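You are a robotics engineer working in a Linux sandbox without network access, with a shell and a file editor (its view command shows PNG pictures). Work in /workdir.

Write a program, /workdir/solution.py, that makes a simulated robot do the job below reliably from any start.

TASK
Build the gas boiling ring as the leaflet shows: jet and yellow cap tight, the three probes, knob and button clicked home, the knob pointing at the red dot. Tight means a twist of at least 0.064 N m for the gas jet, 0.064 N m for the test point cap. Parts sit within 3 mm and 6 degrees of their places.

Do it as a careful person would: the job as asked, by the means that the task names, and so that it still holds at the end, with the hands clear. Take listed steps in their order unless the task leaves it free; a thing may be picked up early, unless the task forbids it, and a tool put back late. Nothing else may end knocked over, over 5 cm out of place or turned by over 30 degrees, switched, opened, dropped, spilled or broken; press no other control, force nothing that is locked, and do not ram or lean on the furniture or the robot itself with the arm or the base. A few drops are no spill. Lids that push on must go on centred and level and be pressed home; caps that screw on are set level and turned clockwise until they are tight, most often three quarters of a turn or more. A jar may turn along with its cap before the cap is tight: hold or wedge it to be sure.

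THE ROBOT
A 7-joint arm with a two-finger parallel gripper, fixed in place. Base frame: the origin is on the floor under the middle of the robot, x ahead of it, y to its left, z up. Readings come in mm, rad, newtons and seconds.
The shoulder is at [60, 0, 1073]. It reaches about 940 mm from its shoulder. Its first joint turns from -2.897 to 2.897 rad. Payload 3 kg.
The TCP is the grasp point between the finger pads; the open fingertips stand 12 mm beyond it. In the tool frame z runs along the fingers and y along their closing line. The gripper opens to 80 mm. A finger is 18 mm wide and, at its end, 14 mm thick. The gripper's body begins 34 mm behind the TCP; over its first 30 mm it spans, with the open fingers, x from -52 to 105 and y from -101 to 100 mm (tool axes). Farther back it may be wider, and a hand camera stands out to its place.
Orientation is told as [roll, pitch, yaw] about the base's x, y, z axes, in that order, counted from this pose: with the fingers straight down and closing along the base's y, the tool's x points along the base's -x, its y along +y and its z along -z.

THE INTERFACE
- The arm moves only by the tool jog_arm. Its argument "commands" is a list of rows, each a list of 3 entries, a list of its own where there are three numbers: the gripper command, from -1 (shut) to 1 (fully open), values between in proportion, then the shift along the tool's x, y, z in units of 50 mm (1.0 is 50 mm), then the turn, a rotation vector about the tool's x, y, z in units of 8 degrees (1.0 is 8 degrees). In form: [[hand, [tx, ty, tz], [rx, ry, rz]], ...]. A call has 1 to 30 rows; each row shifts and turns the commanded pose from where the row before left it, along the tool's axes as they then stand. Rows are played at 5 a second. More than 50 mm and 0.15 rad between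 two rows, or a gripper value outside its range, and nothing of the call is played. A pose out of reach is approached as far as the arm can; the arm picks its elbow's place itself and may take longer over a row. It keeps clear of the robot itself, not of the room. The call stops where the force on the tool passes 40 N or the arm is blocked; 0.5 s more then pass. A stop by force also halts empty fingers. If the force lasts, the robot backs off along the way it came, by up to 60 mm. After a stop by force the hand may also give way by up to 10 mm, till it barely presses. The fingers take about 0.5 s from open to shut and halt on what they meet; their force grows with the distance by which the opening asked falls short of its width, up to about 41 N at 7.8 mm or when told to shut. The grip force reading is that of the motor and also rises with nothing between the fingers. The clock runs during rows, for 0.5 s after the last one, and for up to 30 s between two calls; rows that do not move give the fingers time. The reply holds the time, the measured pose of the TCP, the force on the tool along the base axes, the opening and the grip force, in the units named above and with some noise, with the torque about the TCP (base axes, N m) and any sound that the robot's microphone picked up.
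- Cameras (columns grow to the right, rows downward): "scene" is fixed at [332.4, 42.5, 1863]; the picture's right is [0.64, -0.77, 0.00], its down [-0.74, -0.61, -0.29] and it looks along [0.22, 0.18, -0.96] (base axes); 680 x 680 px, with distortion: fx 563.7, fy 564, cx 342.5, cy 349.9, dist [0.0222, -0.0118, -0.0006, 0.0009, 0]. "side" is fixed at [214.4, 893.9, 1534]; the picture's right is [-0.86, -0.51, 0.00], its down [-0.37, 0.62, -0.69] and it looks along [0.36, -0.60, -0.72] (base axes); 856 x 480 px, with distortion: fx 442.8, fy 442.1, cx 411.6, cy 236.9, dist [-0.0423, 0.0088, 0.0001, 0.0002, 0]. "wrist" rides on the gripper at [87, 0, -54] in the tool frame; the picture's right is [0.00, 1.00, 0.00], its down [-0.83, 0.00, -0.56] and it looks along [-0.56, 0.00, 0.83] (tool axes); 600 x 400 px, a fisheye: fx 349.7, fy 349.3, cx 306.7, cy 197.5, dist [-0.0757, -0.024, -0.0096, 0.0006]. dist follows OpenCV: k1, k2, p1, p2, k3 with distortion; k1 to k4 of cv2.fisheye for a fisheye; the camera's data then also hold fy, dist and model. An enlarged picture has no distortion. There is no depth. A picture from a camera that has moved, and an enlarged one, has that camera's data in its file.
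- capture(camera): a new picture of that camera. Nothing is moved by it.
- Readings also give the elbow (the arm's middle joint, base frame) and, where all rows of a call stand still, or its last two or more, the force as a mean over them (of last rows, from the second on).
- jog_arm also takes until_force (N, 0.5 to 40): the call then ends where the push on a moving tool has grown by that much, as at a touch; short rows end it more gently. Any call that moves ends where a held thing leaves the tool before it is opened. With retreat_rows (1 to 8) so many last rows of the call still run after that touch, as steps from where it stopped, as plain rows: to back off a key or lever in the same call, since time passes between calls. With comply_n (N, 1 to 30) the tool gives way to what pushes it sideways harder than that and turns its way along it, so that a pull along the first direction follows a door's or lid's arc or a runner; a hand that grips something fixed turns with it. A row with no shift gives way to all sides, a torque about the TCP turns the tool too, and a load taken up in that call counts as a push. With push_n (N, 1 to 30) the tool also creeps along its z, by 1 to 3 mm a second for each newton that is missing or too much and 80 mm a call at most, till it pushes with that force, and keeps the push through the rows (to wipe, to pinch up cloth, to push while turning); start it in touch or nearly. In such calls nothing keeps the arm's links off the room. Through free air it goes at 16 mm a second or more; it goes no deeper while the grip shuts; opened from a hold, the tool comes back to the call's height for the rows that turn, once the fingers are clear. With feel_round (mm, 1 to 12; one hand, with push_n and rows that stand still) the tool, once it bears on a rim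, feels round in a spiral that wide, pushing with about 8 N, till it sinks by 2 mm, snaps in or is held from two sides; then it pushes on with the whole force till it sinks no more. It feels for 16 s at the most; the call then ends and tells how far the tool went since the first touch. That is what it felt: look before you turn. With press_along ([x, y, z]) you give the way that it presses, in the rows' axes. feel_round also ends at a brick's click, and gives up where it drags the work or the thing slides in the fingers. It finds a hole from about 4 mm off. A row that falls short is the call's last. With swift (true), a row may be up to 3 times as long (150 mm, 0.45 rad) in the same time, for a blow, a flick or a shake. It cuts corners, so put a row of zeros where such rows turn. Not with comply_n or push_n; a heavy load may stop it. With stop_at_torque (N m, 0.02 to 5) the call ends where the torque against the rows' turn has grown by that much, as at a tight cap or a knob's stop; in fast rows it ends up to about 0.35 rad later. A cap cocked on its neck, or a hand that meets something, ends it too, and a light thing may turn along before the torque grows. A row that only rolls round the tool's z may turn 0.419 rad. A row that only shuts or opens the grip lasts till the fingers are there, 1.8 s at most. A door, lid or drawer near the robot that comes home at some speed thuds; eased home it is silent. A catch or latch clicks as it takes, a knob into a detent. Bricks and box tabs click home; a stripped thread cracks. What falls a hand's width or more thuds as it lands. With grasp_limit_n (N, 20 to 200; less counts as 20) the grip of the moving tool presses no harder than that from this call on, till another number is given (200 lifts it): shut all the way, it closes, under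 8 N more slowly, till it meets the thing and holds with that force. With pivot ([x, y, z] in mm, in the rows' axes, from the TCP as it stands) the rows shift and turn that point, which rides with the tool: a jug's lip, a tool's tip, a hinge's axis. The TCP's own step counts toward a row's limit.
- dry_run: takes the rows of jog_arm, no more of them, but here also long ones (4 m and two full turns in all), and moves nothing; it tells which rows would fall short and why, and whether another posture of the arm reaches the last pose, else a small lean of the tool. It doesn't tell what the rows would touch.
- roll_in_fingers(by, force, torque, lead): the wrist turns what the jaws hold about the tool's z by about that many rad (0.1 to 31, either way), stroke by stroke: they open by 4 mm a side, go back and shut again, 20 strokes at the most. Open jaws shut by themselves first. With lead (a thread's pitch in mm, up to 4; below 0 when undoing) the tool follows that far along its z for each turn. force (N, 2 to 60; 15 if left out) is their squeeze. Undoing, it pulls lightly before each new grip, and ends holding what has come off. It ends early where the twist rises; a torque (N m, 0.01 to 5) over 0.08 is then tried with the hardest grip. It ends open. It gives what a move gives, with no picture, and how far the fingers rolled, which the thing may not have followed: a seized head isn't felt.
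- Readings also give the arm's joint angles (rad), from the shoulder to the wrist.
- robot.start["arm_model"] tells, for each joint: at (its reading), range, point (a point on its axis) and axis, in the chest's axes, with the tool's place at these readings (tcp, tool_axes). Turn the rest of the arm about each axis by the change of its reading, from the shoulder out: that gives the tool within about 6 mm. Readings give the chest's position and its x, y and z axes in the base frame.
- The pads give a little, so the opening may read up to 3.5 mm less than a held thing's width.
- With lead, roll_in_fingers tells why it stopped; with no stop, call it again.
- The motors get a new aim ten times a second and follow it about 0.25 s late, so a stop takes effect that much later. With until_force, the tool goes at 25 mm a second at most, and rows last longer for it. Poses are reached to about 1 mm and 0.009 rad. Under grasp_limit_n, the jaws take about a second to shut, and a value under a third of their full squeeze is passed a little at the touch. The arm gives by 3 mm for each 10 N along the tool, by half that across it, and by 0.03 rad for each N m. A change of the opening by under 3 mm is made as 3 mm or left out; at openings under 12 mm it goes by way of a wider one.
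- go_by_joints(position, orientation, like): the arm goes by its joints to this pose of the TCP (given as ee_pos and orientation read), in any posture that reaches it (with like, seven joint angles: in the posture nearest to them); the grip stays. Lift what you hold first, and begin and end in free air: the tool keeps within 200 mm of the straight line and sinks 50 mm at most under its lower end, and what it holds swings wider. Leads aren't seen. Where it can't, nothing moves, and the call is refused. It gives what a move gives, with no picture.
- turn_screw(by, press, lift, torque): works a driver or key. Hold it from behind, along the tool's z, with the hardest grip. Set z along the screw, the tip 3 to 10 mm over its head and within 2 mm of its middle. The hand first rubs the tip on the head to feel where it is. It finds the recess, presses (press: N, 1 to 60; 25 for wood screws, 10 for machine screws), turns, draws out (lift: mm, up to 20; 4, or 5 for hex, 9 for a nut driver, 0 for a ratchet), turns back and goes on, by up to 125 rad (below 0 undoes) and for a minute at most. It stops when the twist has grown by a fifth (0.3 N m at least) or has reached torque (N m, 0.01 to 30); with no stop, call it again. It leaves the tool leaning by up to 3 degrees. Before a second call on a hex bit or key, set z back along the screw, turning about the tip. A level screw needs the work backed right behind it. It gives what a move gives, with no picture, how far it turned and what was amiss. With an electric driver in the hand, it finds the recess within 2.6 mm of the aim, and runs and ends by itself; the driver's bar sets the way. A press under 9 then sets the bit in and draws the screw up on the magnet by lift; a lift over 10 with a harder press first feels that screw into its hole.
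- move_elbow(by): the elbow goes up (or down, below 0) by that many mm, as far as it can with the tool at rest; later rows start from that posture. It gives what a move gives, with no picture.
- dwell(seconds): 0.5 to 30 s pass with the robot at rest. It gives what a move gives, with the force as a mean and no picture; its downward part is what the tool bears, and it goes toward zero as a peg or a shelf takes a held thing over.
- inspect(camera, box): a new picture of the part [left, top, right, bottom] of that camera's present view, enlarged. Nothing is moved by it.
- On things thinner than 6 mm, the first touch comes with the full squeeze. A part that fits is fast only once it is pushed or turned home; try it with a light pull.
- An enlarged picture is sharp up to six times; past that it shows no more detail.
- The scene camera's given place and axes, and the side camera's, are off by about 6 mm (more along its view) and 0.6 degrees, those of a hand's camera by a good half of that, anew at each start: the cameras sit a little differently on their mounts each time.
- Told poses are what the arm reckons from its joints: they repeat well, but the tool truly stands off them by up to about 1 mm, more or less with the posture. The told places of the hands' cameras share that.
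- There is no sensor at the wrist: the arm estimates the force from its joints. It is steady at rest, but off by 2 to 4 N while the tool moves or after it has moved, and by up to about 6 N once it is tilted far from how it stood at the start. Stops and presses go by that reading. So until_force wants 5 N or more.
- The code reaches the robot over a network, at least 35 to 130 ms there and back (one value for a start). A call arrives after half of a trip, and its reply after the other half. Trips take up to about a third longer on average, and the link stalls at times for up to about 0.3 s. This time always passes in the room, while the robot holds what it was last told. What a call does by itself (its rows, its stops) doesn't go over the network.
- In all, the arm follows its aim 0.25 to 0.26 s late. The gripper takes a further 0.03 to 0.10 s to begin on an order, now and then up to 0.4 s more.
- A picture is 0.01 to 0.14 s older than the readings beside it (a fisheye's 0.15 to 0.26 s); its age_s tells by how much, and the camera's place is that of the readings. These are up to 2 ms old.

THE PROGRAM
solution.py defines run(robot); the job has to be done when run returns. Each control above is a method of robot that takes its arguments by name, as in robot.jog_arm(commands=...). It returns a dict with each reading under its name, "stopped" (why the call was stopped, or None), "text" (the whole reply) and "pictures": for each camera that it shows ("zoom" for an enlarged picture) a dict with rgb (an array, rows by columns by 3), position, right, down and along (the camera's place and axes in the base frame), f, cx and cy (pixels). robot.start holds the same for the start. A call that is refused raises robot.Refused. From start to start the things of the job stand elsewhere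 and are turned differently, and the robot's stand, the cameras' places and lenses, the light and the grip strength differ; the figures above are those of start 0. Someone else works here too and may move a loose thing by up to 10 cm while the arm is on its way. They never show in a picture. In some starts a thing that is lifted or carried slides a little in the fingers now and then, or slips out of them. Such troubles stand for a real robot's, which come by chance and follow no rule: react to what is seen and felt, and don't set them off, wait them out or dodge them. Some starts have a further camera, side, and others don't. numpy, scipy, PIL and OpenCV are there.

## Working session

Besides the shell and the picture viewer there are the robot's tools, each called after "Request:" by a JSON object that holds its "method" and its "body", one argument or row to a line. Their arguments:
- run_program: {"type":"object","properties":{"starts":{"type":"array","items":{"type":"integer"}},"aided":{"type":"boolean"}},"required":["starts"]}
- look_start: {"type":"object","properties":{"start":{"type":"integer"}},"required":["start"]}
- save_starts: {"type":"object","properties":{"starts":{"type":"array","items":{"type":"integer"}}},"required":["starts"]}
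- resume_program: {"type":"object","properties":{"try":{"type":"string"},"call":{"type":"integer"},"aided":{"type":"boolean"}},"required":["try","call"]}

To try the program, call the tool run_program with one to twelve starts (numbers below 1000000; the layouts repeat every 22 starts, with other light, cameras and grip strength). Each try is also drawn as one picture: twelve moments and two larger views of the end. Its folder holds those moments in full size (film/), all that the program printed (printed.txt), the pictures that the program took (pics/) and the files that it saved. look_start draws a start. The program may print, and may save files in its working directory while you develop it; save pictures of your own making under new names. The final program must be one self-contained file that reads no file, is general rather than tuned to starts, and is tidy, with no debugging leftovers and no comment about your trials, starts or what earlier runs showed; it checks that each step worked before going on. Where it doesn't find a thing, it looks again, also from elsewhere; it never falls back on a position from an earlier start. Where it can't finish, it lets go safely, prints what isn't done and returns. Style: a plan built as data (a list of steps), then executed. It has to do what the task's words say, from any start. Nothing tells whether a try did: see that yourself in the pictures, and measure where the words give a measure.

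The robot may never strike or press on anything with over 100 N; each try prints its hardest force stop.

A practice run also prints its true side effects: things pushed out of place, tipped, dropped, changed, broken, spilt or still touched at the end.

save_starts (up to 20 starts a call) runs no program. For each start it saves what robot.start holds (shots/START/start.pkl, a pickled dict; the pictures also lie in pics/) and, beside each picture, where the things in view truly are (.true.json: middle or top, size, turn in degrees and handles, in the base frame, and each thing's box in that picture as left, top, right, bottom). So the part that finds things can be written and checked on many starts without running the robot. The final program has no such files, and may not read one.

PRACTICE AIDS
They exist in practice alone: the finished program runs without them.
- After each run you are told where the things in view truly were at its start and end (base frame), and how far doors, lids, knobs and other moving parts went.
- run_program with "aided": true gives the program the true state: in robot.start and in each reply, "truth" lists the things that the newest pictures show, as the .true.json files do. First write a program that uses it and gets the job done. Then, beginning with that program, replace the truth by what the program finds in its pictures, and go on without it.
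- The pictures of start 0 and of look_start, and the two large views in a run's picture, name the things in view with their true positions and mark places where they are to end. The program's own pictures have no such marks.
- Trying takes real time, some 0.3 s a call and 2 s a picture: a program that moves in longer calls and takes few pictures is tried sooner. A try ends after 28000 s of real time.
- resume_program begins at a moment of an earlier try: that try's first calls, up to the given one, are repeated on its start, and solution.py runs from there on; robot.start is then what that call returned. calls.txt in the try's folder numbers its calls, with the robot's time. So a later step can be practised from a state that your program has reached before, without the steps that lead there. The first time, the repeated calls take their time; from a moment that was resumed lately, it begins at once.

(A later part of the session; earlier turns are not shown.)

```bash
cd /workdir && cat src/a_geom.py src/d_arm.py src/e_relief.py
```

```text
"""Builds the gas boiling ring as its leaflet shows."""
import contextlib
import functools
import itertools
from dataclasses import dataclass

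import cv2
import numpy as np
from scipy import ndimage
from scipy.spatial.transform import Rotation

# ---------------------------------------------------------------- poses (4 x 4, mm)

X, Y, Z = np.eye(3)


def unit(v):
    v = np.asarray(v, float)
    return v / (np.linalg.norm(v, axis=-1, keepdims=True) + 1e-12)


def pose(place=(0, 0, 0), turn=(0, 0, 0)):
    """A pose from a place and a rotation vector or matrix."""
    T = np.eye(4)
    turn = np.asarray(turn, float)
    T[:3, :3] = turn if turn.ndim == 2 else cv2.Rodrigues(turn)[0]
    T[:3, 3] = place
    return T


def spin(axis, angle):
    return pose(turn=np.asarray(axis, float) * angle)


def inverse(T):
    return pose(-T[:3, :3].T @ T[:3, 3], T[:3, :3].T)


def apply(T, points):
    """The points as placed by a pose, or by each of a stack of poses."""
    place = T[:3, 3] if T.ndim == 2 else T[:, None, :3, 3]
    return np.asarray(points, float) @ np.swapaxes(T[..., :3, :3], -1, -2) + place


def shifted(T, by):
    return pose(by) @ T


def raised(T, by):
    return shifted(T, by * Z)


def apart(A, B):
    return float(np.linalg.norm(A[:3, 3] - B[:3, 3]))


def dot(a, b):
    return np.sum(a * b, axis=-1)


def ramp(value, low, high):
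    """0 at low, 1 at high, in proportion between them."""
    return np.clip((value - low) / (high - low), 0, 1)


def circle(count):
    return 2 * np.pi * np.arange(count) / count


def rotvec(T):
    return Rotation.from_matrix(T[:3, :3]).as_rotvec()


def angle_between(a, b):
    return float(np.arccos(np.clip(unit(a) @ unit(b), -1, 1)))


def wrapped(angle, period=2 * np.pi):
    return (angle + period / 2) % period - period / 2


def heading(v):
    return float(np.arctan2(v[1], v[0]))


def level(angle):
    return np.array([np.cos(angle), np.sin(angle), 0.0])


def swing(a, b):
    """The shortest turn that takes direction a to direction b."""
    axis = np.cross(a, b)
    if np.linalg.norm(axis) < 1e-9:
        axis = np.cross(a, X if abs(unit(a)[0]) < 0.9 else Y)
    return spin(unit(axis), angle_between(a, b))


# ---------------------------------------------------------------- solids and their visible edges

def lathe(profile, sides=32, at=None):
    """A solid of revolution from (radius, height) corners that run anticlockwise."""
    angles = circle(sides)
    corners, rings = [], []
    for r, z in profile:
        count = sides if r > 0 else 1
        rings.append([len(corners) + i % count for i in range(sides)])
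        corners += [(r * np.cos(a), r * np.sin(a), z) for a in angles[:count]]
    faces = []
    for low, high in zip(rings, rings[1:] + rings[:1]):
        for i in range(sides):
            j = (i + 1) % sides
            face = list(dict.fromkeys([low[i], low[j], high[j], high[i]]))
            if len(face) > 2:
                faces.append(face)
    return apply(np.eye(4) if at is None else at, corners), faces


def peg(radius, low, high, bevel=0.0, sides=32, at=None):
    top = [(radius, high - bevel), (radius - bevel, high)] if bevel else [(radius, high)]
    return lathe([(0, low), (radius, low), *top, (0, high)], sides, at)


def prism(outline, low, high, at=None, top=None):
    """A convex anticlockwise outline drawn out along z, to another at the top if one is given."""
    n = len(outline)
    corners = [(x, y, low) for x, y in outline] + [(x, y, high) for x, y in top or outline]
    faces = [list(range(n))[::-1], list(range(n, 2 * n))]
    faces += [[i, (i + 1) % n, n + (i + 1) % n, n + i] for i in range(n)]
    return apply(np.eye(4) if at is None else at, corners), faces


def oblong(xs, ys):
    return [(xs[0], ys[0]), (xs[1], ys[0]), (xs[1], ys[1]), (xs[0], ys[1])]


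def block(xs, ys, zs, at=None):
    return prism(oblong(xs, ys), *zs, at)


class Mesh:
    """Closed solids, with the edges that a camera can see of them."""

    def __init__(self, *solids):
        triangles, normals, edges, first = [], [], {}, 0
        for corners, faces in solids:
            for face in faces:
                a, b, c = corners[face[:3]]
                normals.append(unit(np.cross(b - a, c - a)))
                face = [first + i for i in face]
                triangles += [(face[0], i, j, len(normals) - 1) for i, j in zip(face[1:], face[2:])]
                for i, j in zip(face, face[1:] + face[:1]):
                    edges.setdefault((min(i, j), max(i, j)), []).append(len(normals) - 1)
            first += len(corners)
        self.corners = np.vstack([corners for corners, _ in solids])
        normals, triangles = np.array(normals), np.array(triangles)
        self.triangles, self.facing = triangles[:, :3], normals[triangles[:, 3]]
        sides = normals[np.array(list(edges.values()))]
        bend = np.sum(sides[:, 0] * sides[:, 1], axis=1)
        bent = bend < 0.9999
        self.edges, self.sides, self.sharp = np.array(list(edges))[bent], sides[bent], bend[bent] < 0.87
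        low, high = self.corners.min(axis=0), self.corners.max(axis=0)
        self.middle, self.size = (low + high) / 2, float(np.max(high - low))

    @functools.cache
    def skin(self, spacing):
        """Points strewn evenly over the faces, and the faces' normals there."""
        a, b, c = np.swapaxes(self.corners[self.triangles], 0, 1)
        ends = np.cumsum(np.linalg.norm(np.cross(b - a, c - a), axis=1) / 2)
        which = np.searchsorted(ends, np.arange(0, ends[-1], spacing ** 2))
        u, v = (np.arange(len(which))[:, None] * [0.7548777, 0.5698403] % 1).T[:, :, None]
        u, v = np.where(u + v > 1, 1 - u, u), np.where(u + v > 1, 1 - v, v)
        return a[which] + u * (b - a)[which] + v * (c - a)[which], self.facing[which]

    @functools.cache
    def core(self, count):
        """So many points just under the faces."""
        points, normals = self.skin(self.size / 40)
        return (points - normals)[np.linspace(0, len(points) - 1, count).astype(int)]

    @functools.cache
    def cloud(self, spacing):
        """Points on the faces and all along the edges."""
        a, b = self.corners[self.edges[:, 0]], self.corners[self.edges[:, 1]]
        counts = np.ceil(np.linalg.norm(b - a, axis=1) / spacing).astype(int)
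        along = [np.linspace(p, q, n + 1)[1:-1] for p, q, n in zip(a, b, counts)]
        return np.vstack([self.corners, self.skin(spacing)[0], *along])

    def hides(self, eye, points):
        """Which of the points lie behind the solids, seen from the eye."""
        corners = self.corners[self.triangles] - eye
        front = np.sum(corners[:, 0] * self.facing, axis=1) < -1e-6
        corners, facing, rays = corners[front], self.facing[front], points - eye
        hidden = np.zeros(len(points), bool)
        if not len(points) or not len(corners):
            return hidden
        walls = np.cross(corners, np.roll(corners, -1, axis=1)).astype(np.float32)
        i, j = np.nonzero((rays.astype(np.float32) @ walls[:, 0].T <= 0)
                          & (rays.astype(np.float32) @ walls[:, 1].T <= 0))
        keep = np.sum(rays[i] * walls[j, 2], axis=1) <= 0
        i, j = i[keep], j[keep]
        share = np.sum(corners[j, 0] * facing[j], axis=1) / (np.sum(rays[i] * facing[j], axis=1) - 1e-12)
        hidden[i[(share > 0) & ((1 - share) * np.linalg.norm(rays[i], axis=1) > 0.4)]] = True
        return hidden

    def outline(self, eye, spacing):
        """Points on the visible edges: the edge's two corners, the share along it, and if it is a rim."""
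        a, b = self.corners[self.edges[:, 0]], self.corners[self.edges[:, 1]]
        front = np.einsum('eij,ej->ei', self.sides, eye - a) > 0
        rim = front[:, 0] != front[:, 1]
        shown = np.nonzero(rim | (self.sharp & front.any(axis=1)))[0]
        lengths = np.linalg.norm(np.cross(b - a, unit(eye - a))[shown], axis=1)
        ends = np.cumsum(lengths)
        marks = np.arange(spacing / 2, ends[-1], spacing)
        which = np.searchsorted(ends, marks)
        share = 1 - (ends[which] - marks) / lengths[which]
        which = shown[which]
        seen = ~self.hides(eye, a[which] + share[:, None] * (b - a)[which])
        return self.edges[which[seen]], share[seen], rim[which[seen]]

    def along(self, edges, share):
        a, b = self.corners[edges[:, 0]], self.corners[edges[:, 1]]
        return a + share[:, None] * (b - a), unit(b - a)


# ---------------------------------------------------------------- the arm

DOWN = pose(turn=np.diag([-1.0, 1.0, -1.0]))
UPPER_ARM, FOREARM, WRIST_ASIDE, WRIST_ALONG = 326.6, 392.8, 88.0, 207.0
ROW_MM, ROW_RAD = 50.0, np.radians(8)


class Hitch(Exception):
    """Something did not go as planned; the step may be tried again."""


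class Posture:
    """How the arm stands, elbow up, for each of a stack of tool poses."""

    def __init__(self, shoulder, tools):
        x, y, z, place = np.moveaxis(tools[:, :3], -1, 0)
        hub = place - WRIST_ALONG * z - shoulder
        hinge = np.cross(Z, unit(hub * [1, 1, 0]))
        for _ in range(12):
            aside = unit(np.cross(z, hinge))
            wrist = hub - WRIST_ASIDE * aside
            span, out = np.linalg.norm(wrist, axis=1), unit(wrist * [1, 1, 0])
            bend = np.arccos(np.clip((span ** 2 + FOREARM ** 2 - UPPER_ARM ** 2) / (2 * span * FOREARM), -1, 1))
            slope = (np.arcsin(wrist[:, 2] / span) - bend - 0.212)[:, None]
            fore, side = out * np.cos(slope) + Z * np.sin(slope), np.cross(Z, out)
            square = np.cross(fore, z)
            hinge = unit(0.15 * hinge + square * np.where(dot(square, side) < 0, -1, 1)[:, None])
        self.azimuth = np.arctan2(out[:, 1], out[:, 0])
        self.roll = wrapped(np.arctan2(dot(y, aside), -dot(x, aside)) + 0.785) - 0.785
        nod = np.arctan2(dot(square, hinge), dot(fore, z))
        twist = np.arccos(np.clip(dot(side, hinge), -1, 1))
        loads = np.array([ramp(span, 660, 717), ramp(span, 330, 225), ramp(np.abs(self.roll + 0.785), 2.1, 2.72),
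                          ramp(nod, 0.5, -0.5), ramp(nod, 2.4, 3.05), ramp(twist, 0.9, 1.7)])
        self.strain = np.where(loads.max(axis=0) < 1, np.sum(loads ** 2, axis=0), np.inf)
        joints = [wrist + across * hinge - back * fore for across in (-70, 0, 70) for back in (0, 110, 220)]
        self.joints = shoulder + np.stack(joints + [hub, (hub + wrist) / 2], axis=1)


class Arm:
    """The robot's controls, in terms of tool poses."""

    def __init__(self, robot):
        self.robot, self.reading, self.grip, self.heard = robot, robot.start, 1.0, []
        self.shoulder = np.add(robot.start['chest position'], robot.start['arm_model']['point'][0])

    @property
    def tool(self):
        turn = Rotation.from_euler('xyz', self.reading['orientation']).as_matrix()
        return pose(self.reading['ee_pos'], turn) @ DOWN

    @property
    def opening(self):
        return self.reading['grip_width']

    def posture(self, tools):
        return Posture(self.shoulder, np.reshape(tools, (-1, 4, 4)))

    def call(self, control, **arguments):
        try:
            reply = getattr(self.robot, control)(**arguments)
        except self.robot.Refused as refusal:
            self.reading = self.robot.dwell(seconds=0.5)
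            raise Hitch(f'{control} was refused: {refusal}') from refusal
        if 'ee_pos' in reply:
            self.reading = reply
        self.heard += [line for line in reply['text'].splitlines() if line.startswith('heard')]
        return reply

    def still(self, count):
        return [[self.grip, [0, 0, 0], [0, 0, 0]]] * count

    def rows(self, poses, step=40.0, turn=0.13):
        """The rows that lead from where the tool stands through the poses."""
        rows, last = [], self.tool
        for target in poses:
            change = inverse(last) @ target
            shift, rotation = change[:3, 3], rotvec(change)
            count = int(max(np.linalg.norm(shift) / step, np.linalg.norm(rotation) / turn)) + 1
            for i in range(count):
                along = pose(turn=rotation * i / count)[:3, :3].T @ shift / count
                rows.append([self.grip, (along / ROW_MM).tolist(), (rotation / count / ROW_RAD).tolist()])
            last = target
        return rows

    def follow(self, poses, step=40.0, **options):
        """Moves through the poses; gives the reason if the move was stopped."""
        rows = self.rows(poses, step) + self.still(2)
        for first in range(0, len(rows), 30):
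            stopped = self.call('jog_arm', commands=rows[first:first + 30], **options)['stopped']
            if stopped:
                return stopped
        return None

    def move(self, *poses, step=40.0):
        stopped = self.follow(poses, step)
        if stopped:
            raise Hitch(f'the arm was stopped: {stopped}')

    def set_jaws(self, opening, **options):
        self.grip = float(np.clip(opening / 40 - 1, -1, 1))
        self.call('jog_arm', commands=self.still(3), **options)

    def between(self, start, end, step, turn):
        """Poses on the way from one to another, turning the way that the wrist's last joint allows."""
        ends = self.posture([start, end])
        lean = rotvec(swing(start[:3, 2], end[:3, 2]))
        roll = rotvec(inverse(pose(turn=lean) @ start) @ end)[2]
        allowed = np.diff(ends.roll - ends.azimuth)[0]
        roll = allowed + wrapped(roll - allowed)
        count = max(np.linalg.norm((end - start)[:3, 3]) / step, (np.linalg.norm(lean) + abs(roll)) / turn)
        poses = []
        for share in np.linspace(0, 1, int(count) + 2):
            T = pose(turn=lean * share) @ start @ spin(Z, roll * share)
            T[:3, 3] = start[:3, 3] + share * (end - start)[:3, 3]
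            out = (T[:3, 3] - self.shoulder) * [1, 1, 0]
            if 0 < share < 1:
                T[:3, 3] += unit(out) * max(290 - np.linalg.norm(out), 0)
            poses.append(T)
        return np.array(poses)


# ---------------------------------------------------------------- the bench as a height map

class Relief:
    """The height of whatever stands on the bench, on a grid round the robot."""

    CELL, COUNT, CORNER = 2.0, 1200, -1200.0

    def __init__(self, floor):
        self.floor, self.heights = floor, np.full((self.COUNT, self.COUNT), floor, np.float32)
        self.soft, self._swollen = np.zeros_like(self.heights, bool), {}

    def copy(self, firm=False):
        """The same heights, or those that are left where loose folds of cloth give way."""
        other = Relief(self.floor)
        other.heights = np.where(self.soft & firm, np.minimum(self.heights, self.floor + CLOTH_CORE), self.heights).astype(np.float32)
        return other

    def cells(self, points):
        index = np.clip(np.rint((points[..., :2] - self.CORNER) / self.CELL), 0, self.COUNT - 1).astype(int)
        return index[..., 0], index[..., 1]

    def add(self, mesh, T):
        points = apply(T, mesh.cloud(1.3))
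        np.maximum.at(self.heights, self.cells(points), points[:, 2].astype(np.float32))
        self._swollen = {}

    def swollen(self, margin):
        if margin not in self._swollen:
            size = 2 * round(margin / self.CELL) + 1
            shape = cv2.getStructuringElement(cv2.MORPH_ELLIPSE if size < 20 else cv2.MORPH_RECT, (size, size))
            self._swollen[margin] = cv2.dilate(self.heights, shape)
        return self._swollen[margin]

    def under(self, points, margin=2):
        """The greatest height within the margin of each point."""
        return self.swollen(margin)[self.cells(np.asarray(points))]

    def support(self, point):
        """The height of the flat on which a thing at that point would lie."""
        return float(np.median(self.heights[self.cells(point + 14 * np.array([level(a) for a in circle(9)]))]))

    def is_flat(self, point, radius):
        ring = np.array([level(a) * share for a in circle(16) for share in (0.5, 1)])
        return np.ptp(self.heights[self.cells(point + radius * ring)]) < 0.5

    def room(self, points, margin):
        """How far each set of points could sink before it meets something within the margin."""
        return np.min(points[..., 2] - self.under(points, margin), axis=-1)

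    def hand_room(self, tools, opening, margin, every=1):
        """The same for the hand at each of the tool poses, judged by every so many of its points."""
        return np.minimum(self.room(apply(tools, fingers(round(opening)).cloud(3.0)[::every]), margin),
                          self.room(apply(tools, PALM[::every]), margin + 2) - 1.5)

    def arm_room(self, posture, margin):
        """The same for the wrist and the forearm."""
        return self.room((posture.joints[:, :, None] + JOINT).reshape(len(posture.joints), -1, 3), margin + 10) - 8

    def screens(self, eyes, point):
        """Whether something stands between each eye and the point."""
        way = unit(eyes - point)[:, None] * np.arange(14, 200, 3)[:, None]
        return self.room(point + way, 2) < 0
```

```bash
cd /workdir && cat src/g_parts.py src/j_hand.py
```

```text
# ---------------------------------------------------------------- the parts and the ways to hold them

@dataclass(eq=False)
class Hold:
    """The tool's pose in a part's frame, the part's width there, how poor a hold it is, and from how many sides at most.

    Fingers that come down askew turn the part as they shut."""
    at: np.ndarray
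    width: float
    cost: float
    sides: int = 24
    skew: float = 0.0

    @property
    def opening(self):
        return min((self.width + 21 * abs(np.sin(self.skew))) / np.cos(self.skew) + 16, 80)

    def tools(self, poses):
        """Where the tool goes to take the part in each of the poses."""
        tools = poses @ self.at
        tools[..., :3, :3] = spin(Z, self.skew)[:3, :3] @ tools[..., :3, :3]
        return tools

    def spares(self, mesh, T):
        """Whether the open hand keeps clear of the part itself."""
        x, y, z = apply(inverse(self.tools(T)) @ T, mesh.cloud(4.0)).T
        return z.min() > -32 and not np.any((np.abs(x) < 12.5) & (np.abs(y) > self.opening / 2 - 3) & (z < 13.5))


def holds(width, band, best, turns=(0,), aside=0.0, offsets=(0,), leans=(0, 15, 25, 35, 45, 55), cost=0.0,
          above=-np.inf):
    """The holds across a band of a part's height, with the hand leaning about the jaws' closing line."""
    found = []
    line = np.linspace(*band, 41)[:, None] * Z
    for lean, offset, height in itertools.product(np.unique([leans, np.negative(leans)]), offsets,
                                                  np.arange(best - 9, best + 10, 1.5)):
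        at = pose((offset, 0, height)) @ spin(Y, np.radians(lean)) @ DOWN
        x, _, z = apply(inverse(at), line).T
        touch = np.mean((np.abs(x) < 8.5) & (z > -5.5) & (z < 11)) * (band[1] - band[0])
        if touch >= 3 and apply(at, fingers(0).corners)[:, 2].min() > above:
            poor = cost + 6 / touch + (lean / 30) ** 2 + 0.02 * abs(lean) + 0.15 * abs(offset) + 0.08 * abs(height - best)
            found += [Hold(spot(0, aside, 0, turn) @ at, width, poor) for turn in turns]
    return found


def makeshift(kind, T):
    """The holds from any side on a short part as it lies; they serve to move it out of a tight place."""
    middle, found = apply(T, kind.mesh.middle), []
    line = apply(T, np.linspace(2, 14, 13)[:, None] * Z)
    for yaw, lean, depth in itertools.product(circle(24), np.radians([0, -15, 15, -30, 30, -45, 45]), (4.8, 2.5, 0)):
        tool = pose(middle, (heading(T[:, 2]) + yaw) * Z) @ spin(Y, lean) @ DOWN @ pose(-8 * Z)
        tool = raised(tool, middle[2] - depth - apply(tool, fingers(0).corners)[:, 2].min())
        x, y, z = apply(inverse(tool), line).T
        touch = np.sum((np.abs(x) < 8) & (z < 9.5))
        if touch >= (3 if np.ptp(y) < 4 else len(line) - 3):
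            at = inverse(T) @ tool
            width = 2 * round(np.ptp(apply(inverse(at), kind.mesh.corners)[:, 1]) / 2)
            found.append(Hold(at, width, 12 + 3 * abs(np.sin(2 * yaw)) + 2 * lean ** 2 - depth, 1))
    return found


def askew(kind, T):
    """The like for a long part: from above, and turning it between the fingers."""
    steep = [hold for hold in [*kind.holds, *kind.prone_holds]
             if hold.width < 20 and abs(hold.at[2, 2]) < 0.55 and (T @ hold.at)[2, 2] < -0.8]
    found = [Hold(hold.at, hold.width, hold.cost + 6 + 4 * abs(skew), 1, skew) for hold in steep[::3]
             for skew in np.radians([-15, 15, -30, 30, -45, 45, -60, 60])]
    return [hold for hold in found if hold.spares(kind.mesh, T)]


def batched(holds, size):
    """The holds in batches of one opening each, the best first."""
    batches = []
    for _, group in itertools.groupby(sorted(holds, key=lambda hold: (hold.opening, hold.cost)), lambda hold: hold.opening):
        group = list(group)
        batches += [tuple(group[first:first + size]) for first in range(0, len(group), size)]
    return sorted(batches, key=lambda batch: batch[0].cost)


@dataclass(eq=False)
class Kind:
    """A sort of part: z is its axis, and its foot is at z = 0."""
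    name: str
    paint: str
    mesh: Mesh
    holds: list
    falls: tuple
    order: int = 0
    holder: Mesh = None
    stub: Mesh = None
    share: float = 0.5
    prone_holds: list = ()

    def __post_init__(self):
        self.batches, self.prone_batches = batched(self.holds, 12), batched(self.prone_holds, 48)
        self.least = max(0.96 * min(hold.width for hold in self.holds) - 3.7, 1)
        self.twists = [spin(Z, angle / self.order) for angle in circle(3)] if self.order > 1 else [np.eye(4)]

    def spins(self):
        """Turns about its axis that leave it looking the same."""
        return np.array([spin(Z, angle) for angle in circle(self.order or 24)])

    def colour(self, height):
        """The paint to know it by at that height; white does not stand out over the base's steel."""
        return 'steel' if self.paint == 'white' and height > BENCH_HEIGHT + 50 else self.paint

    def shown(self, T):
        """What is to be seen of it on the bench, where it stands in a holder if it needs one."""
        return self.stub if self.holder and T[2, 2] > 0.9 else self.mesh

    def squared(self, T):
        """The same pose of a round part, turned about its axis so that its y lies level."""
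        return T if self.order else T @ spin(Z, heading(T[2, :2]))

    @functools.cache
    def lies(self, fallen, flat=True):
        """The ways it may be turned as it rests on the bench, on its foot or otherwise."""
        if fallen:
            ways = circle(0 if flat else 6 if self.order == 1 else 2) + np.pi / 2
            tilts = [np.eye(4)] + [spin(level(way), angle) for way in ways for angle in (0.3, 0.6)]
            return [spin(Z, yaw) @ tilt @ fall for fall in self.falls for tilt in tilts
                    for yaw in circle(1 if (tilt @ fall)[2, 2] < -0.99 and not self.order else 24)]
        tilts = [np.eye(4)] + [spin(level(way), 0.3) for way in circle(0 if flat else 6)]
        return [tilt @ spin(Z, yaw / (self.order or 1)) for tilt in tilts
                for yaw in circle(24 // self.order if self.order else 1)]


def bored(radius, height, bevel):
    return lathe([(0, 10), (4.3, 10), (4.3, 1), (5.3, 0), (radius, 0), (radius, height - bevel),
                  (radius - bevel, height), (0, height)], 24)


def probe(name, paint, tip):
    sleeve, length = [(6, 11.6), (6, 38), (4, 41), *tip], tip[-1][1]
    by_the_ends = [Hold(pose((back, 0, length / 2), -np.pi / 2 * Y) @ spin(Z, turn), length, 9)
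                   for back in (6.5, 8) for turn in (np.pi / 2, -np.pi / 2)]
    return Kind(name, paint, Mesh(lathe([(0, 0), (4.5, 0), (4.5, 11.6), *sleeve], 16)),
                holds(12, (12, 38), 33, leans=(0, 15, 30, 45)) + holds(12, (12, 38), 28, **LYING), (ON_SIDE,),
                holder=PROBE_HOLDER, stub=Mesh(lathe([(0, 11.6), *sleeve], 16)), share=0.3, prone_holds=by_the_ends)


def pan_rest(foot):
    return Mesh(block((-7, 7), (-7, 7), (foot, 80.5)),
                prism([(-73.9, 72), (-7, 58.9), (-7, 80.6), (-70.8, 80.6), (-73.9, 78.7)], -6, 6, spin(X, np.pi / 2)))


def prone_holds(mesh):
    """The holds on a pan rest that lies on its side: across its post, and across the depth of its arm."""
    arm = pose((0, 0, 73), -np.pi / 2 * Y) @ spin(Z, np.pi / 2)
    found = holds(14, (10, 58), 38, (np.pi / 2, -np.pi / 2), **LYING)
    found += [Hold(arm @ hold.at, hold.width, hold.cost)
              for hold in holds(14, (25, 65), 40, BOTH_WAYS, offsets=(-9.5, -7.5, 7.5, 9.5), leans=(65, 90), cost=3.0)]
    return [hold for hold in found if hold.spares(mesh, np.eye(4))]


ON_SIDE, UPSIDE_DOWN = spin(Y, np.pi / 2), spin(Y, np.pi)
LYING = dict(offsets=(-10, -8.5, -7, -5.5, -4, 4, 5.5, 7, 8.5, 10), leans=(*range(30, 66, 5), 90), cost=1.0)
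BOTH_WAYS = (0, np.pi)

YELLOW_CAP = Kind('test point cap', 'yellow', Mesh(bored(9, 15, 1)),
                  holds(18, (0, 14), 15) + holds(18, (0, 14), 12, **LYING), (ON_SIDE, UPSIDE_DOWN))
JET = Kind('gas jet', 'brass', Mesh(lathe([(0, 10), (4.3, 10), (4.3, 1), (5.3, 0), (8.5, 0), (8.5, 16), (4, 20), (0, 20)], 6)),
           holds(16, (0, 16), 14) + holds(16, (0, 16), 12, **LYING), (ON_SIDE,), 6)
IGNITER = probe('igniter', 'white', [(1, 41), (1, 53), (0, 53)])
THERMOCOUPLE = probe('thermocouple', 'copper', [(3, 41), (3, 50), (1.2, 56), (0, 56)])
PILOT = probe('pilot burner', 'blue', [(6, 47.1), (6, 50), (0, 50)])
SPILL_RING = Kind('spill ring', 'black', Mesh(lathe([(60.8, 0), (86.7, 0), (86.7, 17.6), (82, 17.6), (82, 2.8), (64.75, 2.8),
                                                     (64.75, 6.2), (60.8, 6.2)], 48)),
                  holds(4.2, (3, 17.6), 19.5, BOTH_WAYS, aside=84.3, leans=(0, 15, 30), above=7.4), (UPSIDE_DOWN,))
BODY = Kind('burner body', 'steel', Mesh(lathe([(15.5, 0), (21, 0), (21, 26), (23, 34), (29, 34), (29, 44), (23.7, 44),
                                                (22.5, 42.8), (22.5, 36), (15.5, 36)])),
            holds(58, (34, 44), 42), (spin(Y, 1.33), UPSIDE_DOWN))
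FLAME_RING = Kind('flame ring', 'brass', Mesh(lathe([(16, 0), (21, 0), (21, 7), (29, 7), (29, 19), (17, 19), (16, 18)])),
                  holds(58, (7, 19), 19.5), (UPSIDE_DOWN,))
BURNER_CAP = Kind('burner cap', 'black', Mesh(lathe([(0, 0), (15, 0), (15, 5.7), (29, 5.7), (29, 13.2), (18, 15.5), (0, 16)])),
                  holds(58, (5.7, 13.2), 16.5), (UPSIDE_DOWN,))
PAN_REST = Kind('pan rest', 'black', pan_rest(0), holds(14, (30, 80.5), 73, BOTH_WAYS),
                (spin(X, np.pi / 2), spin(X, -np.pi / 2), spin(Y, -0.82)), 1, REST_HOLDER, pan_rest(22),
                prone_holds=prone_holds(pan_rest(0)))
BEZEL = Kind('knob bezel', 'red', Mesh(lathe([(12.5, 0), (28, 0), (28, 6), (26, 8), (12.5, 8)])),
             holds(56, (0, 6), 12.8), (UPSIDE_DOWN,))
KNOB = Kind('gas knob', 'black', Mesh(bored(20, 13, 2), block((-5, 5), (-18.6, 18.6), (13, 28.2)),
                                      block((-1.6, 1.6), (3.9, 17.1), (28, 28.3))),
            holds(10, (13, 28.2), 26, (np.pi / 2, -np.pi / 2), above=14)
            + holds(40, (0, 11), 14, circle(12), leans=(0, 20), cost=1.5),
            (spin(Y, 2.25), spin(Y, -2.25), UPSIDE_DOWN), 1)
BUTTON = Kind('spark button', 'red', Mesh(bored(9, 16, 2)),
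              holds(18, (0, 14), 15) + holds(18, (0, 14), 12, **LYING), (ON_SIDE, UPSIDE_DOWN))


# ---------------------------------------------------------------- moving the hand over the bench

HEADROOM, TOUCH = 10.0, 7.0
LINE_OF_SIGHT = np.array([-0.56, 0, 0.83])
TURNS = np.array([spin(Z, angle) for angle in circle(24)])


def arch(heights):
    """The lowest line that bends only downward and passes over all the heights."""
    marks, top = np.arange(len(heights)), heights.copy()
    for first, last in itertools.combinations(marks, 2):
        top = np.maximum(top, np.interp(marks, [first, last], heights[[first, last]], -np.inf, -np.inf))
    return top


def alike(tools, other):
    return np.all(np.abs(tools - other)[..., :3, :] < [0.35, 0.35, 0.35, 7], axis=(-2, -1))


@dataclass
class Grip:
    cost: float
    hold: Hold = None
    tool: np.ndarray = None


def best_grip(batches, entries, exits):
    """The best hold that takes a part from its place to a goal; its cost is infinite where there is none."""
    best = Grip(np.inf)
    for batch in batches:
        if batch[0].cost < best.cost and np.isfinite(exits(batch)).any():
            tools, costs = entries(batch)
            costs = costs + exits(batch)
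            if costs.min() < best.cost:
                best = Grip(costs.min(), batch[np.argmin(costs)], tools[np.argmin(costs)])
    return best


class Hand:
    """Moves the gripper, and the part in it, clear of what stands on the bench."""

    def __init__(self, arm, bench):
        self.arm, self.bench = arm, bench
        self.held, self.width, self.origin = None, 0.0, None

    @property
    def carried(self):
        """The held part's pose in the room."""
        return self.arm.tool @ self.held.pose

    def safe_heights(self, tools):
        relief = self.bench.relief()
        room = np.minimum(relief.hand_room(tools, self.arm.opening, 12), relief.arm_room(self.arm.posture(tools), 12))
        if self.held:
            room = np.minimum(room, relief.room(apply(tools @ self.held.pose, self.held.kind.mesh.cloud(4.0)), 12))
        return tools[:, 2, 3] + HEADROOM - room

    def rise(self, height=0.0):
        """Lifts the tool straight up by so much, or more till it is clear of its neighbours."""
        tool = self.arm.tool
        height = max(height, self.safe_heights(tool[None])[0] - tool[2, 3])
        if height > 2:
            self.arm.move(raised(tool, height), step=12 if self.held else 25)

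    def approach(self, target):
        """Goes to the target, or as low over it as is safe from the side."""
        arm = self.arm
        self.rise()
        way = arm.between(arm.tool, target, 10 if self.held else 13, 0.042)
        heights = self.safe_heights(way)
        heights[1:-1] = ndimage.maximum_filter1d(heights, 3)[1:-1]
        heights[[0, -1]] = np.maximum(heights, way[:, 2, 3])[[0, -1]]
        way[:, 2, 3] = arch(heights)
        arm.move(*way[:0:-3][::-1])
        if abs(arm.reading['joint angles'][2]) > 0.8:
            arm.call('move_elbow', by=200)
        if apart(arm.tool, way[-1]) > 1.5:
            arm.move(way[-1])

    def lower(self, target, force=TOUCH):
        """Sinks straight to the target, or till something resists; gives how far over it the tool stays."""
        arm = self.arm
        gap = (arm.tool - target)[2, 3]
        miss = inverse(arm.tool) @ raised(target, gap)
        if np.linalg.norm(miss[:3, 3]) > 6 or np.linalg.norm(rotvec(miss)) > 0.1:
            raise Hitch('the arm does not reach the place')
        for height, step in ((max(gap - 2, 0), 2.0), (12.0, 5.0), (4.0, 2.0), (0.0, 2.0)):
            if (height < gap - 1 or not height) and arm.follow([raised(target, height)], step, until_force=force):
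                break
        return (arm.tool - target)[2, 3]

    def press(self, force, harder=False, **options):
        """Presses straight down till something clicks or the time is up, and takes the load off again."""
        arm = self.arm
        down = (arm.tool[:3, :3].T @ -Z).tolist()
        for _ in range(1 if options else 2):
            if not arm.heard:
                arm.call('jog_arm', commands=arm.still(12), push_n=force, press_along=down, **options)
        if harder and not arm.heard:
            arm.follow([raised(arm.tool, -2)], 0.5, until_force=6)
        if arm.reading['force'][2] > 12:
            arm.move(raised(arm.tool, 0.02 * arm.reading['force'][2]))

    def grasp(self, part, hold):
        """Shuts on the part, and checks that it is between the fingers."""
        self.arm.set_jaws(0)
        if self.arm.opening < part.kind.least:
            self.bench.missed.append(part.middle)
        if not part.kind.least <= self.arm.opening < hold.width + 3.5:
            raise Hitch(f'the fingers shut on {self.arm.opening:.1f} mm, not on the {part.kind.name}')
        self.bench.loose.remove(part)
        self.bench.note_holder(part)
        pivot = self.arm.tool[:3, 3]
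        self.origin = pose(pivot, hold.skew * Z) @ shifted(part.pose, -pivot)
        self.held, self.width = Part(part.kind, inverse(self.arm.tool) @ self.origin), self.arm.opening

    def release(self):
        """Opens a little; gives the part as it is left."""
        part = Part(self.held.kind, self.carried, 1.0)
        self.held = None
        self.arm.set_jaws(self.width + 9)
        return part

    def back_off(self):
        """Draws the fingers back along their own line if they stand under something."""
        if self.bench.relief().hand_room(self.arm.tool[None], self.arm.opening, 0)[0] < -8:
            self.arm.move(self.arm.tool @ pose(-36 * Z), step=9)

    def has_lost_it(self):
        return self.arm.opening < self.held.kind.least

    def costs(self, relief, tools, width, opening):
        """How poor each tool pose is for holding something of that width; infinite where the hand has no room."""
        shape, tools = tools.shape[:-2], tools.reshape(-1, 4, 4)
        costs = np.where((tools[:, 2, 2] < -0.3) & (np.abs(tools[:, 2, 1]) < 0.5), 4 * tools[:, 2, 1] ** 2, np.inf)

        def barred(room):
            return np.where(room < 0.7, np.inf, 0)

        def of_arm(tools):
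            posture = self.arm.posture(tools)
            return 2 * posture.strain + barred(relief.arm_room(posture, 2))

        def of_hand(tools):
            swept = np.vstack([fingers(gap).cloud(3.0) for gap in range(round(width), round(opening), 24)])
            room = np.minimum(relief.hand_room(tools, opening, 2), relief.room(apply(tools, swept), 0))
            wide = relief.hand_room(tools, opening, 6, 2)
            return barred(room) + 0.5 * ramp(room, 3, 0.7) + ramp(room - wide, 0, 4) * ramp(wide, 3, 0)

        for stage in (lambda tools: barred(relief.hand_room(tools, opening, 2, 20)), of_arm, of_hand):
            left = np.isfinite(costs)
            if left.any():
                costs[left] += stage(tools[left])
        return costs.reshape(shape)

    def entries(self, relief, part, shunned=(), near=None):
        """A function that gives, for a batch of holds, the best tool pose to take the part with each, and its cost."""
        spins = part.kind.spins()

        @functools.cache
        def judge(batch):
            tools = np.array([hold.tools(part.pose @ spins[:batch[0].sides]) for hold in batch])
            costs = self.costs(relief, tools, batch[0].width, batch[0].opening) + [[hold.cost] for hold in batch]
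            costs += sum(2 * alike(tools, other) for other in shunned)
            if near is not None:
                costs += np.linalg.norm((tools - near)[..., :3, :3], axis=(-2, -1))
            return tools[np.arange(len(batch)), costs.argmin(axis=1)], costs.min(axis=1)
        return judge

    def exits(self, relief, goals):
        """A function that tells how poor each hold of a batch is for setting a part down at the best of the goals."""
        @functools.cache
        def judge(batch):
            tools = np.array([goals @ hold.at for hold in batch])
            grazing = ramp(tools[..., 2, :3] @ LINE_OF_SIGHT, -0.5, -0.15)
            return (self.costs(relief, tools, batch[0].width, batch[0].width + 9) + 2 * grazing).min(axis=1, initial=np.inf)
        return judge

    def plan_grip(self, part, goals, shunned=(), near=None, anyhow=False, gone=()):
        relief = self.bench.relief(part, *gone)
        return best_grip(part.batches(anyhow), self.entries(relief, part, shunned, near), self.exits(relief, goals))

    def can_take(self, part, *gone):
        """Whether the hand has room for any hold on the part, were those other parts gone."""
        entries = self.entries(self.bench.relief(part, *gone), part)
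        return any(np.isfinite(entries(batch)[1]).any() for batch in part.batches(anyhow=True))

    def plan_halt(self, part, goals):
        """Poses in which the part can be set down, to be taken again for one of the goals or for a further halt."""
        relief, kind = self.bench.relief(part), part.kind
        here, onward = self.entries(relief, part), self.exits(relief, goals)
        batches = [batch for batch in part.batches(anyhow=True) if np.isfinite(here(batch)[1]).any()]
        places = self.bench.free_places(relief, kind.mesh.size / 2 + 10, self.arm.shoulder)
        standing = [resting(kind, np.eye(4), place, relief) for place in places if not kind.holder]
        lying = [resting(kind, spin(Z, yaw) @ fall, place, relief)
                 for place in places for fall in kind.falls if -0.9 < fall[2, 2] < 0.5 for yaw in circle(8)]
        to_stand = self.exits(relief, np.reshape([T @ TURNS[::2] for T in standing[:3]], (-1, 4, 4)))
        for halts, exits in ((standing, onward), (lying, onward), (lying, to_stand)):
            costs = [best_grip(Part(kind, T).batches(), self.entries(relief, Part(kind, T)), exits).cost for T in halts]
            for cost, T in sorted(zip(costs, halts), key=lambda pair: pair[0])[:16]:
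                poses = T @ (kind.spins() if halts is lying else TURNS)
                if np.isfinite(cost) and np.isfinite(best_grip(batches, here, self.exits(relief, poses)).cost):
                    return poses
        for place in places:
            poses = np.array([resting(kind, turn @ pose(turn=part.pose[:3, :3]), place, relief) for turn in TURNS])
            if np.isfinite(best_grip(batches, here, self.exits(relief, poses)).cost):
                return poses
        raise Hitch(f'no hold takes the {kind.name} to its seat')

    def plan_placing(self, goals, shunned=()):
        """The goal at which the hand has the best place, holding the part as it does."""
        tools = goals @ inverse(self.held.pose)
        for relief, lift in itertools.product((self.bench.relief(), self.bench.relief(self.held)), (0, 1.5, 3)):
            costs = self.costs(relief, raised(tools, lift), self.width + 1.2, self.width + 10)
            if np.isfinite(costs.min()):
                costs += sum(2 * alike(tools, other) for other in shunned)
                return goals[np.argmin(costs + 0.1 * np.abs(self.arm.posture(tools).roll + 0.785))]
        raise Hitch(f'the hand has no room to set the {self.held.kind.name} down')
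```

```bash
cd /workdir && cat src/l_job.py
```

```text
# ---------------------------------------------------------------- the job

@dataclass(eq=False)
class Step:
    """A part, its seat in the base's frame, how far over the seat it first meets the base, what makes it fast,
    and whether the work so far is looked over after it."""
    name: str
    kind: Kind
    seat: np.ndarray
    mouth: float
    fix: str
    review: bool = False


PLAN = [
    Step('gas jet', JET, spot(0, 0, 12.1), 8.7, 'screw'),
    Step('test point cap', YELLOW_CAP, spot(*TEST_POINT, 4.8), 9, 'screw'),
    Step('igniter', IGNITER, spot(*PROBE_SEATS['left']), 12, 'click'),
    Step('thermocouple', THERMOCOUPLE, spot(*PROBE_SEATS['front']), 12, 'click'),
    Step('pilot burner', PILOT, spot(*PROBE_SEATS['right']), 12, 'click'),
    Step('spill ring', SPILL_RING, spot(0, 0), 7.9, 'lay'),
    Step('burner body', BODY, spot(0, 0), 12.1, 'lay'),
    Step('flame ring', FLAME_RING, spot(0, 0, 37), 7, 'lay'),
    Step('burner cap', BURNER_CAP, spot(0, 0, 50.3), 5.7, 'lay', review=True),
    *[Step(f'pan rest {number}', PAN_REST, corner, 25.9, 'lay') for number, corner in enumerate(CORNERS, 1)],
    Step('knob bezel', BEZEL, spot(*SPINDLE), 8.5, 'lay'),
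    Step('gas knob', KNOB, spot(*SPINDLE, 8.5), 9.3, 'click'),
    Step('spark button', BUTTON, spot(*STEM, 3.8), 7.9, 'click'),
]
ATTEMPTS, TWIST, PITCH, THREAD = 16, 0.125, 1.25, 3.7


class Fitter:
    """Carries out the steps of a plan."""

    def __init__(self, robot, plan):
        self.arm, self.bench = Arm(robot), Bench()
        self.hand = Hand(self.arm, self.bench)
        self.scout = Scout(self.hand, [step.kind for step in plan])
        self.plan, self.shunned = plan, []

    def prepare(self):
        """Finds the base and the parts; tells whether there is a base to build on."""
        scout = self.scout
        for stage in (scout.find_site, scout.stock):
            for _ in range(3):
                try:
                    stage()
                    break
                except Hitch as trouble:
                    print(f'looking round: {trouble}')
            else:
                return False
        return True

    def left(self):
        return [step for step in self.plan if step not in self.bench.fitted]

    def seated(self, step):
        """The step's part as it is to sit."""
        return Part(step.kind, self.bench.base @ step.seat)

    def loosen(self, step, at):
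        """Counts a fitted part as loose again."""
        del self.bench.fitted[step]
        self.bench.loose.append(Part(step.kind, self.bench.base @ at, 1.0))

    def goals(self, step):
        """The poses in which the part may be left on its seat."""
        turns = TURNS[:1] if step.kind.order == 1 else TURNS
        return raised(self.bench.base @ step.seat @ turns, THREAD * (step.fix == 'screw'))

    def pick(self, part, view, goals, anyhow=False):
        """Takes the part with a hold that suits one of the goals; tells whether there is such a hold."""
        arm, hand = self.arm, self.hand
        tool, opening, views = None, None, [view]
        for _ in range(4):
            grip = hand.plan_grip(part, goals, self.shunned, tool, anyhow)
            if np.isinf(grip.cost):
                return False
            if grip.hold.opening == opening and alike(grip.tool, tool):
                break
            tool, opening = grip.tool, grip.hold.opening
            hand.approach(raised(tool @ pose(-45 * Z), 10))
            arm.set_jaws(opening)
            view = self.scout.eyes.zoom(part.middle, 22 + 0.6 * part.kind.mesh.size)
            if not self.scout.refine(part, [*views, view], 8):
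                view = self.scout.examine(part, views)
            if not view:
                raise Hitch(f'the {part.kind.name} is no longer where it was seen')
            views.append(view)
        self.shunned.append(grip.tool)
        hand.approach(grip.tool)
        gap = hand.lower(grip.tool)
        if gap > 3:
            raise Hitch(f'the fingers met something {gap:.0f} mm over the {part.kind.name}')
        hand.grasp(part, grip.hold)
        hand.rise(8)
        return True

    def set_down(self, goals, look=True):
        """Leaves the held part at one of the poses."""
        hand = self.hand
        goal = hand.plan_placing(goals)
        hand.approach(raised(goal, 25) @ inverse(hand.held.pose))
        if look and goal[2, 2] > 0.9:
            self.scout.gauge()
        tool = raised(goal, -2) @ inverse(hand.held.pose)
        hand.approach(tool)
        if hand.lower(tool) > 12 and look:
            raise Hitch(f'the {hand.held.kind.name} met something over the bench')
        self.let_go()

    def put_aside(self):
        """Leaves the held part in its holder or at a free place, turned as it lay before or else as it hangs now."""
        hand, kind, relief = self.hand, self.hand.held.kind, self.bench.relief()
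        places = self.bench.free_places(relief, kind.mesh.size / 2 + 10, self.arm.shoulder)
        choices = [[resting(kind, turn @ pose(turn=lie[:3, :3]), place, relief) for place in places for turn in TURNS]
                   for lie in (hand.origin, hand.carried)]
        choices.insert(0 if kind.holder and hand.origin[2, 2] > 0.9 else 2, [hand.origin])
        for goals in filter(None, choices):
            with contextlib.suppress(Hitch):
                return self.set_down(np.array(goals), look=False)
            if not hand.held or hand.has_lost_it():
                break
        raise Hitch(f'the {kind.name} was not put aside')

    def regauge(self):
        """Measures the held part afresh, over a free place where nothing else is seen behind it."""
        arm, hand = self.arm, self.hand
        for place in self.bench.free_places(self.bench.relief(), 20, arm.shoulder)[:1]:
            turn = heading(place - arm.shoulder) - heading(hand.carried[:3, 3] - arm.shoulder)
            hand.approach(pose(place + 20 * Z, turn * Z) @ pose(turn=hand.carried[:3, :3]) @ inverse(hand.held.pose))
        self.scout.gauge(doubt=0.02)

    def choose(self, step, parts):
        """Of like parts: one that stands in the step's seat, else a fallen one that can be taken, else the nearest."""
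        seat = self.seated(step).pose

        def rank(part):
            upright = part.pose[2, 2] > 0.95
            urgency = 0 if apart(part.pose, seat) < 30 else 2 if upright else 1 if self.hand.can_take(part) else 3
            return urgency, apart(part.pose, self.bench.base)
        return min(parts, key=rank) if len(parts) > 1 else parts[0]

    def stands(self, part):
        """Steps that leave a pan rest for a while in a free holder, or turned aside in a free socket."""
        bench, kind = self.bench, part.kind
        seats = [(step.seat @ spin(Z, angle), step.mouth) for step in self.left() if step.kind is kind for angle in circle(4)[1:]]
        seats += [(inverse(bench.base) @ T @ spin(Z, angle), mesh.corners[:, 2].max())
                  for mesh, T in bench.holders if mesh is kind.holder for angle in circle(4)]
        return [Step(kind.name, kind, seat, mouth, 'lay') for seat, mouth in seats
                if kind is PAN_REST and all(apart(other.pose, bench.base @ seat) > 30 for other in bench.loose if other is not part)]

    def best_stand(self, part, aim, crowded):
        """The stand that suits the part on its way to the aim's seat, far from a part that it crowds; or None."""
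        hand, found = self.hand, [(np.inf, None)]
        for stand in self.stands(part):
            there = self.seated(stand)
            cost = hand.plan_grip(part, self.goals(stand), self.shunned).cost
            if np.isfinite(cost):
                cost += hand.plan_grip(there, self.goals(aim), gone=[part]).cost
                found.append((cost + (20 * ramp(apart(there.pose, crowded.pose), 380, 150) if crowded else 0), stand))
        return min(found, key=lambda pair: pair[0])[1]

    def neighbour(self, part):
        """A part that has to go before the hand has room at this one."""
        bench = self.bench
        fitted = {Part(step.kind, bench.base @ at, 1.0): step for step, at in bench.fitted.items() if step.kind is PAN_REST}
        near = sorted((other for other in [*bench.loose, *fitted] if other is not part),
                      key=lambda other: np.linalg.norm(other.middle - part.middle))
        for count, other in enumerate(near[:8], 1):
            if self.hand.can_take(part, *near[:count]):
                if other in fitted:
                    self.loosen(fitted[other], bench.fitted[fitted[other]])
                return other
        raise Hitch(f'the hand has no room to take the {part.kind.name}')

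    def blocker(self, step):
        """The topmost of the later steps' parts that lie over the step's seat, if there is one."""
        bench, seated = self.bench, self.seated(step)
        for other in self.plan[self.plan.index(step):]:
            if other in bench.fitted and other.fix == 'lay' and self.seated(other).overlaps(seated, 0.1):
                self.loosen(other, bench.fitted[other])
        parts = [part for part in bench.loose if part.kind is not step.kind and part.overlaps(seated, 0.1)]
        return max(parts, key=lambda part: part.middle[2], default=None)

    def fetch(self, step):
        """Takes the step's part or one that is in its way, with halts where no one hold will do.

        Gives the step whose seat it is to go to."""
        hand, in_way, crowded = self.hand, None, None
        for _ in range(8):
            in_way = in_way or self.blocker(step)
            if in_way:
                part, view = self.scout.locate(in_way.kind, functools.partial(min, key=lambda part: apart(part.pose, in_way.pose)))
            else:
                part, view = self.scout.locate(step.kind, functools.partial(self.choose, step))
            aim = next(other for other in [step, *self.left()] if other.kind is part.kind)
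            due = not in_way or step.kind.holder and part.kind.holder is step.kind.holder and part.pose[2, 3] < self.bench.base[2, 3] - 20
            started = aim.fix == 'screw' and apart(part.pose, self.seated(aim).pose) < aim.mouth - 2
            if due and (started or self.pick(part, view, self.goals(aim))):
                return aim
            if not hand.can_take(part):
                in_way, crowded = self.neighbour(part), part
                continue
            stand = self.best_stand(part, aim, crowded)
            if stand and self.pick(part, view, self.goals(stand)):
                return stand
            halts = hand.plan_halt(part, np.vstack([self.goals(other) for other in [aim, *self.stands(part)]]))
            if self.pick(part, view, halts, anyhow=True):
                self.set_down(halts)
                in_way = crowded = None
        raise Hitch(f'no hold takes the {step.kind.name} to its seat')

    def offer(self, step):
        """Brings the held part onto its seat as far as it goes freely."""
        arm, hand, bench = self.arm, self.hand, self.bench
        goal = hand.plan_placing(self.goals(step), self.shunned)
        self.shunned.append(goal @ inverse(hand.held.pose))
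        arm.heard.clear()
        goal = pose(step.seat[:3, 3], (inverse(bench.base) @ goal)[:3, :3])

        def tool(height):
            return raised(bench.base @ goal, height) @ inverse(hand.held.pose)

        def take_aim():
            view = self.scout.gauge()
            if step.seat[2, 3] > -PLATE / 2:
                self.scout.follow_base(view)

        hand.approach(tool(step.mouth + 25))
        take_aim()
        hand.approach(tool(step.mouth + 15))
        if hand.lower(tool(step.mouth + 5)) > 3:
            raise Hitch(f'the {step.name} met something over its seat')
        take_aim()
        height = hand.lower(tool(-2)) - 2
        if step.mouth + 3 > height > step.mouth - 2.5:
            hand.press(8, feel_round=4)
            height = (arm.tool - tool(0))[2, 3]
        if step.fix == 'lay' and step.mouth - 1.5 > height > 2.5:
            height = hand.lower(raised(arm.tool, -height - 2), 2.5 * TOUCH) - 2
        if height > (2.5 if step.fix == 'lay' else step.mouth - 2.5):
            raise Hitch(f'the {step.name} stays {height:.1f} mm over its seat')

    def let_go(self):
        self.bench.loose.append(self.hand.release())
        self.hand.back_off()

    def part_of(self, step):
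        """The loose part that is nearest to the step's seat, of those that suit it."""
        seat = self.seated(step).pose
        return min((part for part in self.bench.loose if part.kind is step.kind), key=lambda part: apart(part.pose, seat))

    def lay(self, step):
        self.let_go()

    def click(self, step):
        """Presses the part home; if it doesn't click, lets it settle and presses again, harder."""
        arm, hand = self.arm, self.hand
        for attempt in range(3):
            if attempt:
                arm.set_jaws(hand.width + 9)
                arm.set_jaws(0)
            hand.press(30, harder=attempt > 0)
            if arm.heard:
                return self.let_go()
        raise Hitch(f'the {step.name} does not click')

    def screw(self, step):
        """Takes the part from straight above, and turns it till a second try finds it as tight as the first."""
        arm, hand = self.arm, self.hand
        if hand.held:
            self.let_go()
        part, seat = self.part_of(step), self.seated(step).pose
        tools = raised(seat @ TURNS, (part.pose - seat)[2, 3] + 15) @ DOWN
        tool = tools[np.argmin(arm.posture(tools).strain + np.abs(arm.posture(tools).roll + 1.5))]
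        hand.approach(raised(tool, 40))
        arm.set_jaws(28)
        self.scout.follow_base(self.scout.eyes.zoom(part.middle, 60))
        tool = shifted(tool, (self.seated(step).pose - seat)[:3, 3])
        hand.approach(tool)
        hand.lower(tool)
        stops = 0
        for _ in range(5):
            text = arm.call('roll_in_fingers', by=25, force=20, torque=TWIST, lead=PITCH)['text']
            stops = stops + 1 if 'rose to the torque' in text or 'turns too hard' in text else 0
            if stops == 2:
                return
        raise Hitch(f'the {step.name} does not get tight')

    def confirm(self, step):
        """Looks whether the part sits in its place."""
        bench, scout, part = self.bench, self.scout, self.part_of(step)
        self.hand.rise(60)
        view = scout.eyes.zoom(part.middle, 55 + 0.4 * step.kind.mesh.size)
        scout.follow_base(view)
        seated, at = scout.verify(step, view)
        if not seated:
            part.pose = bench.base @ at
            raise Hitch(f'the {step.name} does not sit right')
        bench.loose.remove(part)
        bench.fitted[step] = at

    def review(self):
        """Looks and tells whether the parts that merely lie on the base are all still in their places."""
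        bench, scout, view, count = self.bench, self.scout, None, len(self.bench.fitted)
        for index, step in reversed(list(enumerate(self.plan))):
            covered = any(other in bench.fitted and self.seated(other).overlaps(self.seated(step), 0.6)
                          for other in self.plan[index + 1:])
            if step in bench.fitted and step.fix == 'lay' and not covered:
                if view is None:
                    view = scout.look(apply(bench.base, (0, -15, 30)), 280, 175, 0.2)
                    scout.follow_base(view)
                seated, at = scout.verify(step, view)
                if not seated:
                    print(f'{step.name}: it has left its place')
                    self.loosen(step, at)
        return len(bench.fitted) == count

    def recover(self):
        """Brings the hand clear after a hitch, and notes where a lost part may have fallen."""
        hand = self.hand
        if hand.held and hand.has_lost_it():
            part = hand.release()
            part.pose = resting(part.kind, np.eye(4), part.middle, self.bench.ground)
            self.bench.loose.append(part)
        elif not hand.held:
            self.arm.set_jaws(self.arm.opening + 9)
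        hand.rise(20)

    def perform(self, step):
        """Works at the step till it is done or an earlier one turns out to be undone; tells whether to go on."""
        hand, aim, offers, upset = self.hand, step, 0, False
        self.shunned = []
        for _ in range(ATTEMPTS):
            try:
                if upset:
                    self.recover()
                if hand.held and (not offers or offers >= (6 if hand.held.kind.holder else 3)):
                    self.put_aside()
                if upset and not hand.held and not self.review() or step in self.bench.fitted:
                    return True
                if hand.held and offers % 2:
                    self.regauge()
                if not hand.held:
                    offers = 0
                    aim = self.fetch(step)
                if hand.held:
                    offers += 1
                    self.offer(aim)
                getattr(self, aim.fix)(aim)
                if aim in self.plan:
                    self.confirm(aim)
                if aim is step:
                    if step.review or not self.left():
                        self.review()
                    return True
                upset = False
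            except Hitch as trouble:
                print(f'{step.name}: {trouble}')
                upset = True
        return False

    def withdraw(self):
        """Puts down what is still in the fingers, and lifts the hand clear."""
        hand = self.hand
        for _ in range(3):
            try:
                self.recover()
                if hand.held:
                    self.put_aside()
                return hand.rise(80)
            except Hitch as trouble:
                print(f'withdrawing: {trouble}')


def run(robot):
    fitter = Fitter(robot, PLAN)
    if fitter.prepare():
        for _ in range(3 * len(PLAN)):
            if not fitter.left() or not fitter.perform(fitter.left()[0]):
                break
        fitter.withdraw()
    left = ', '.join(step.name for step in fitter.left())
    print(f'Not done: {left}' if left else 'The boiling ring is built.')
```

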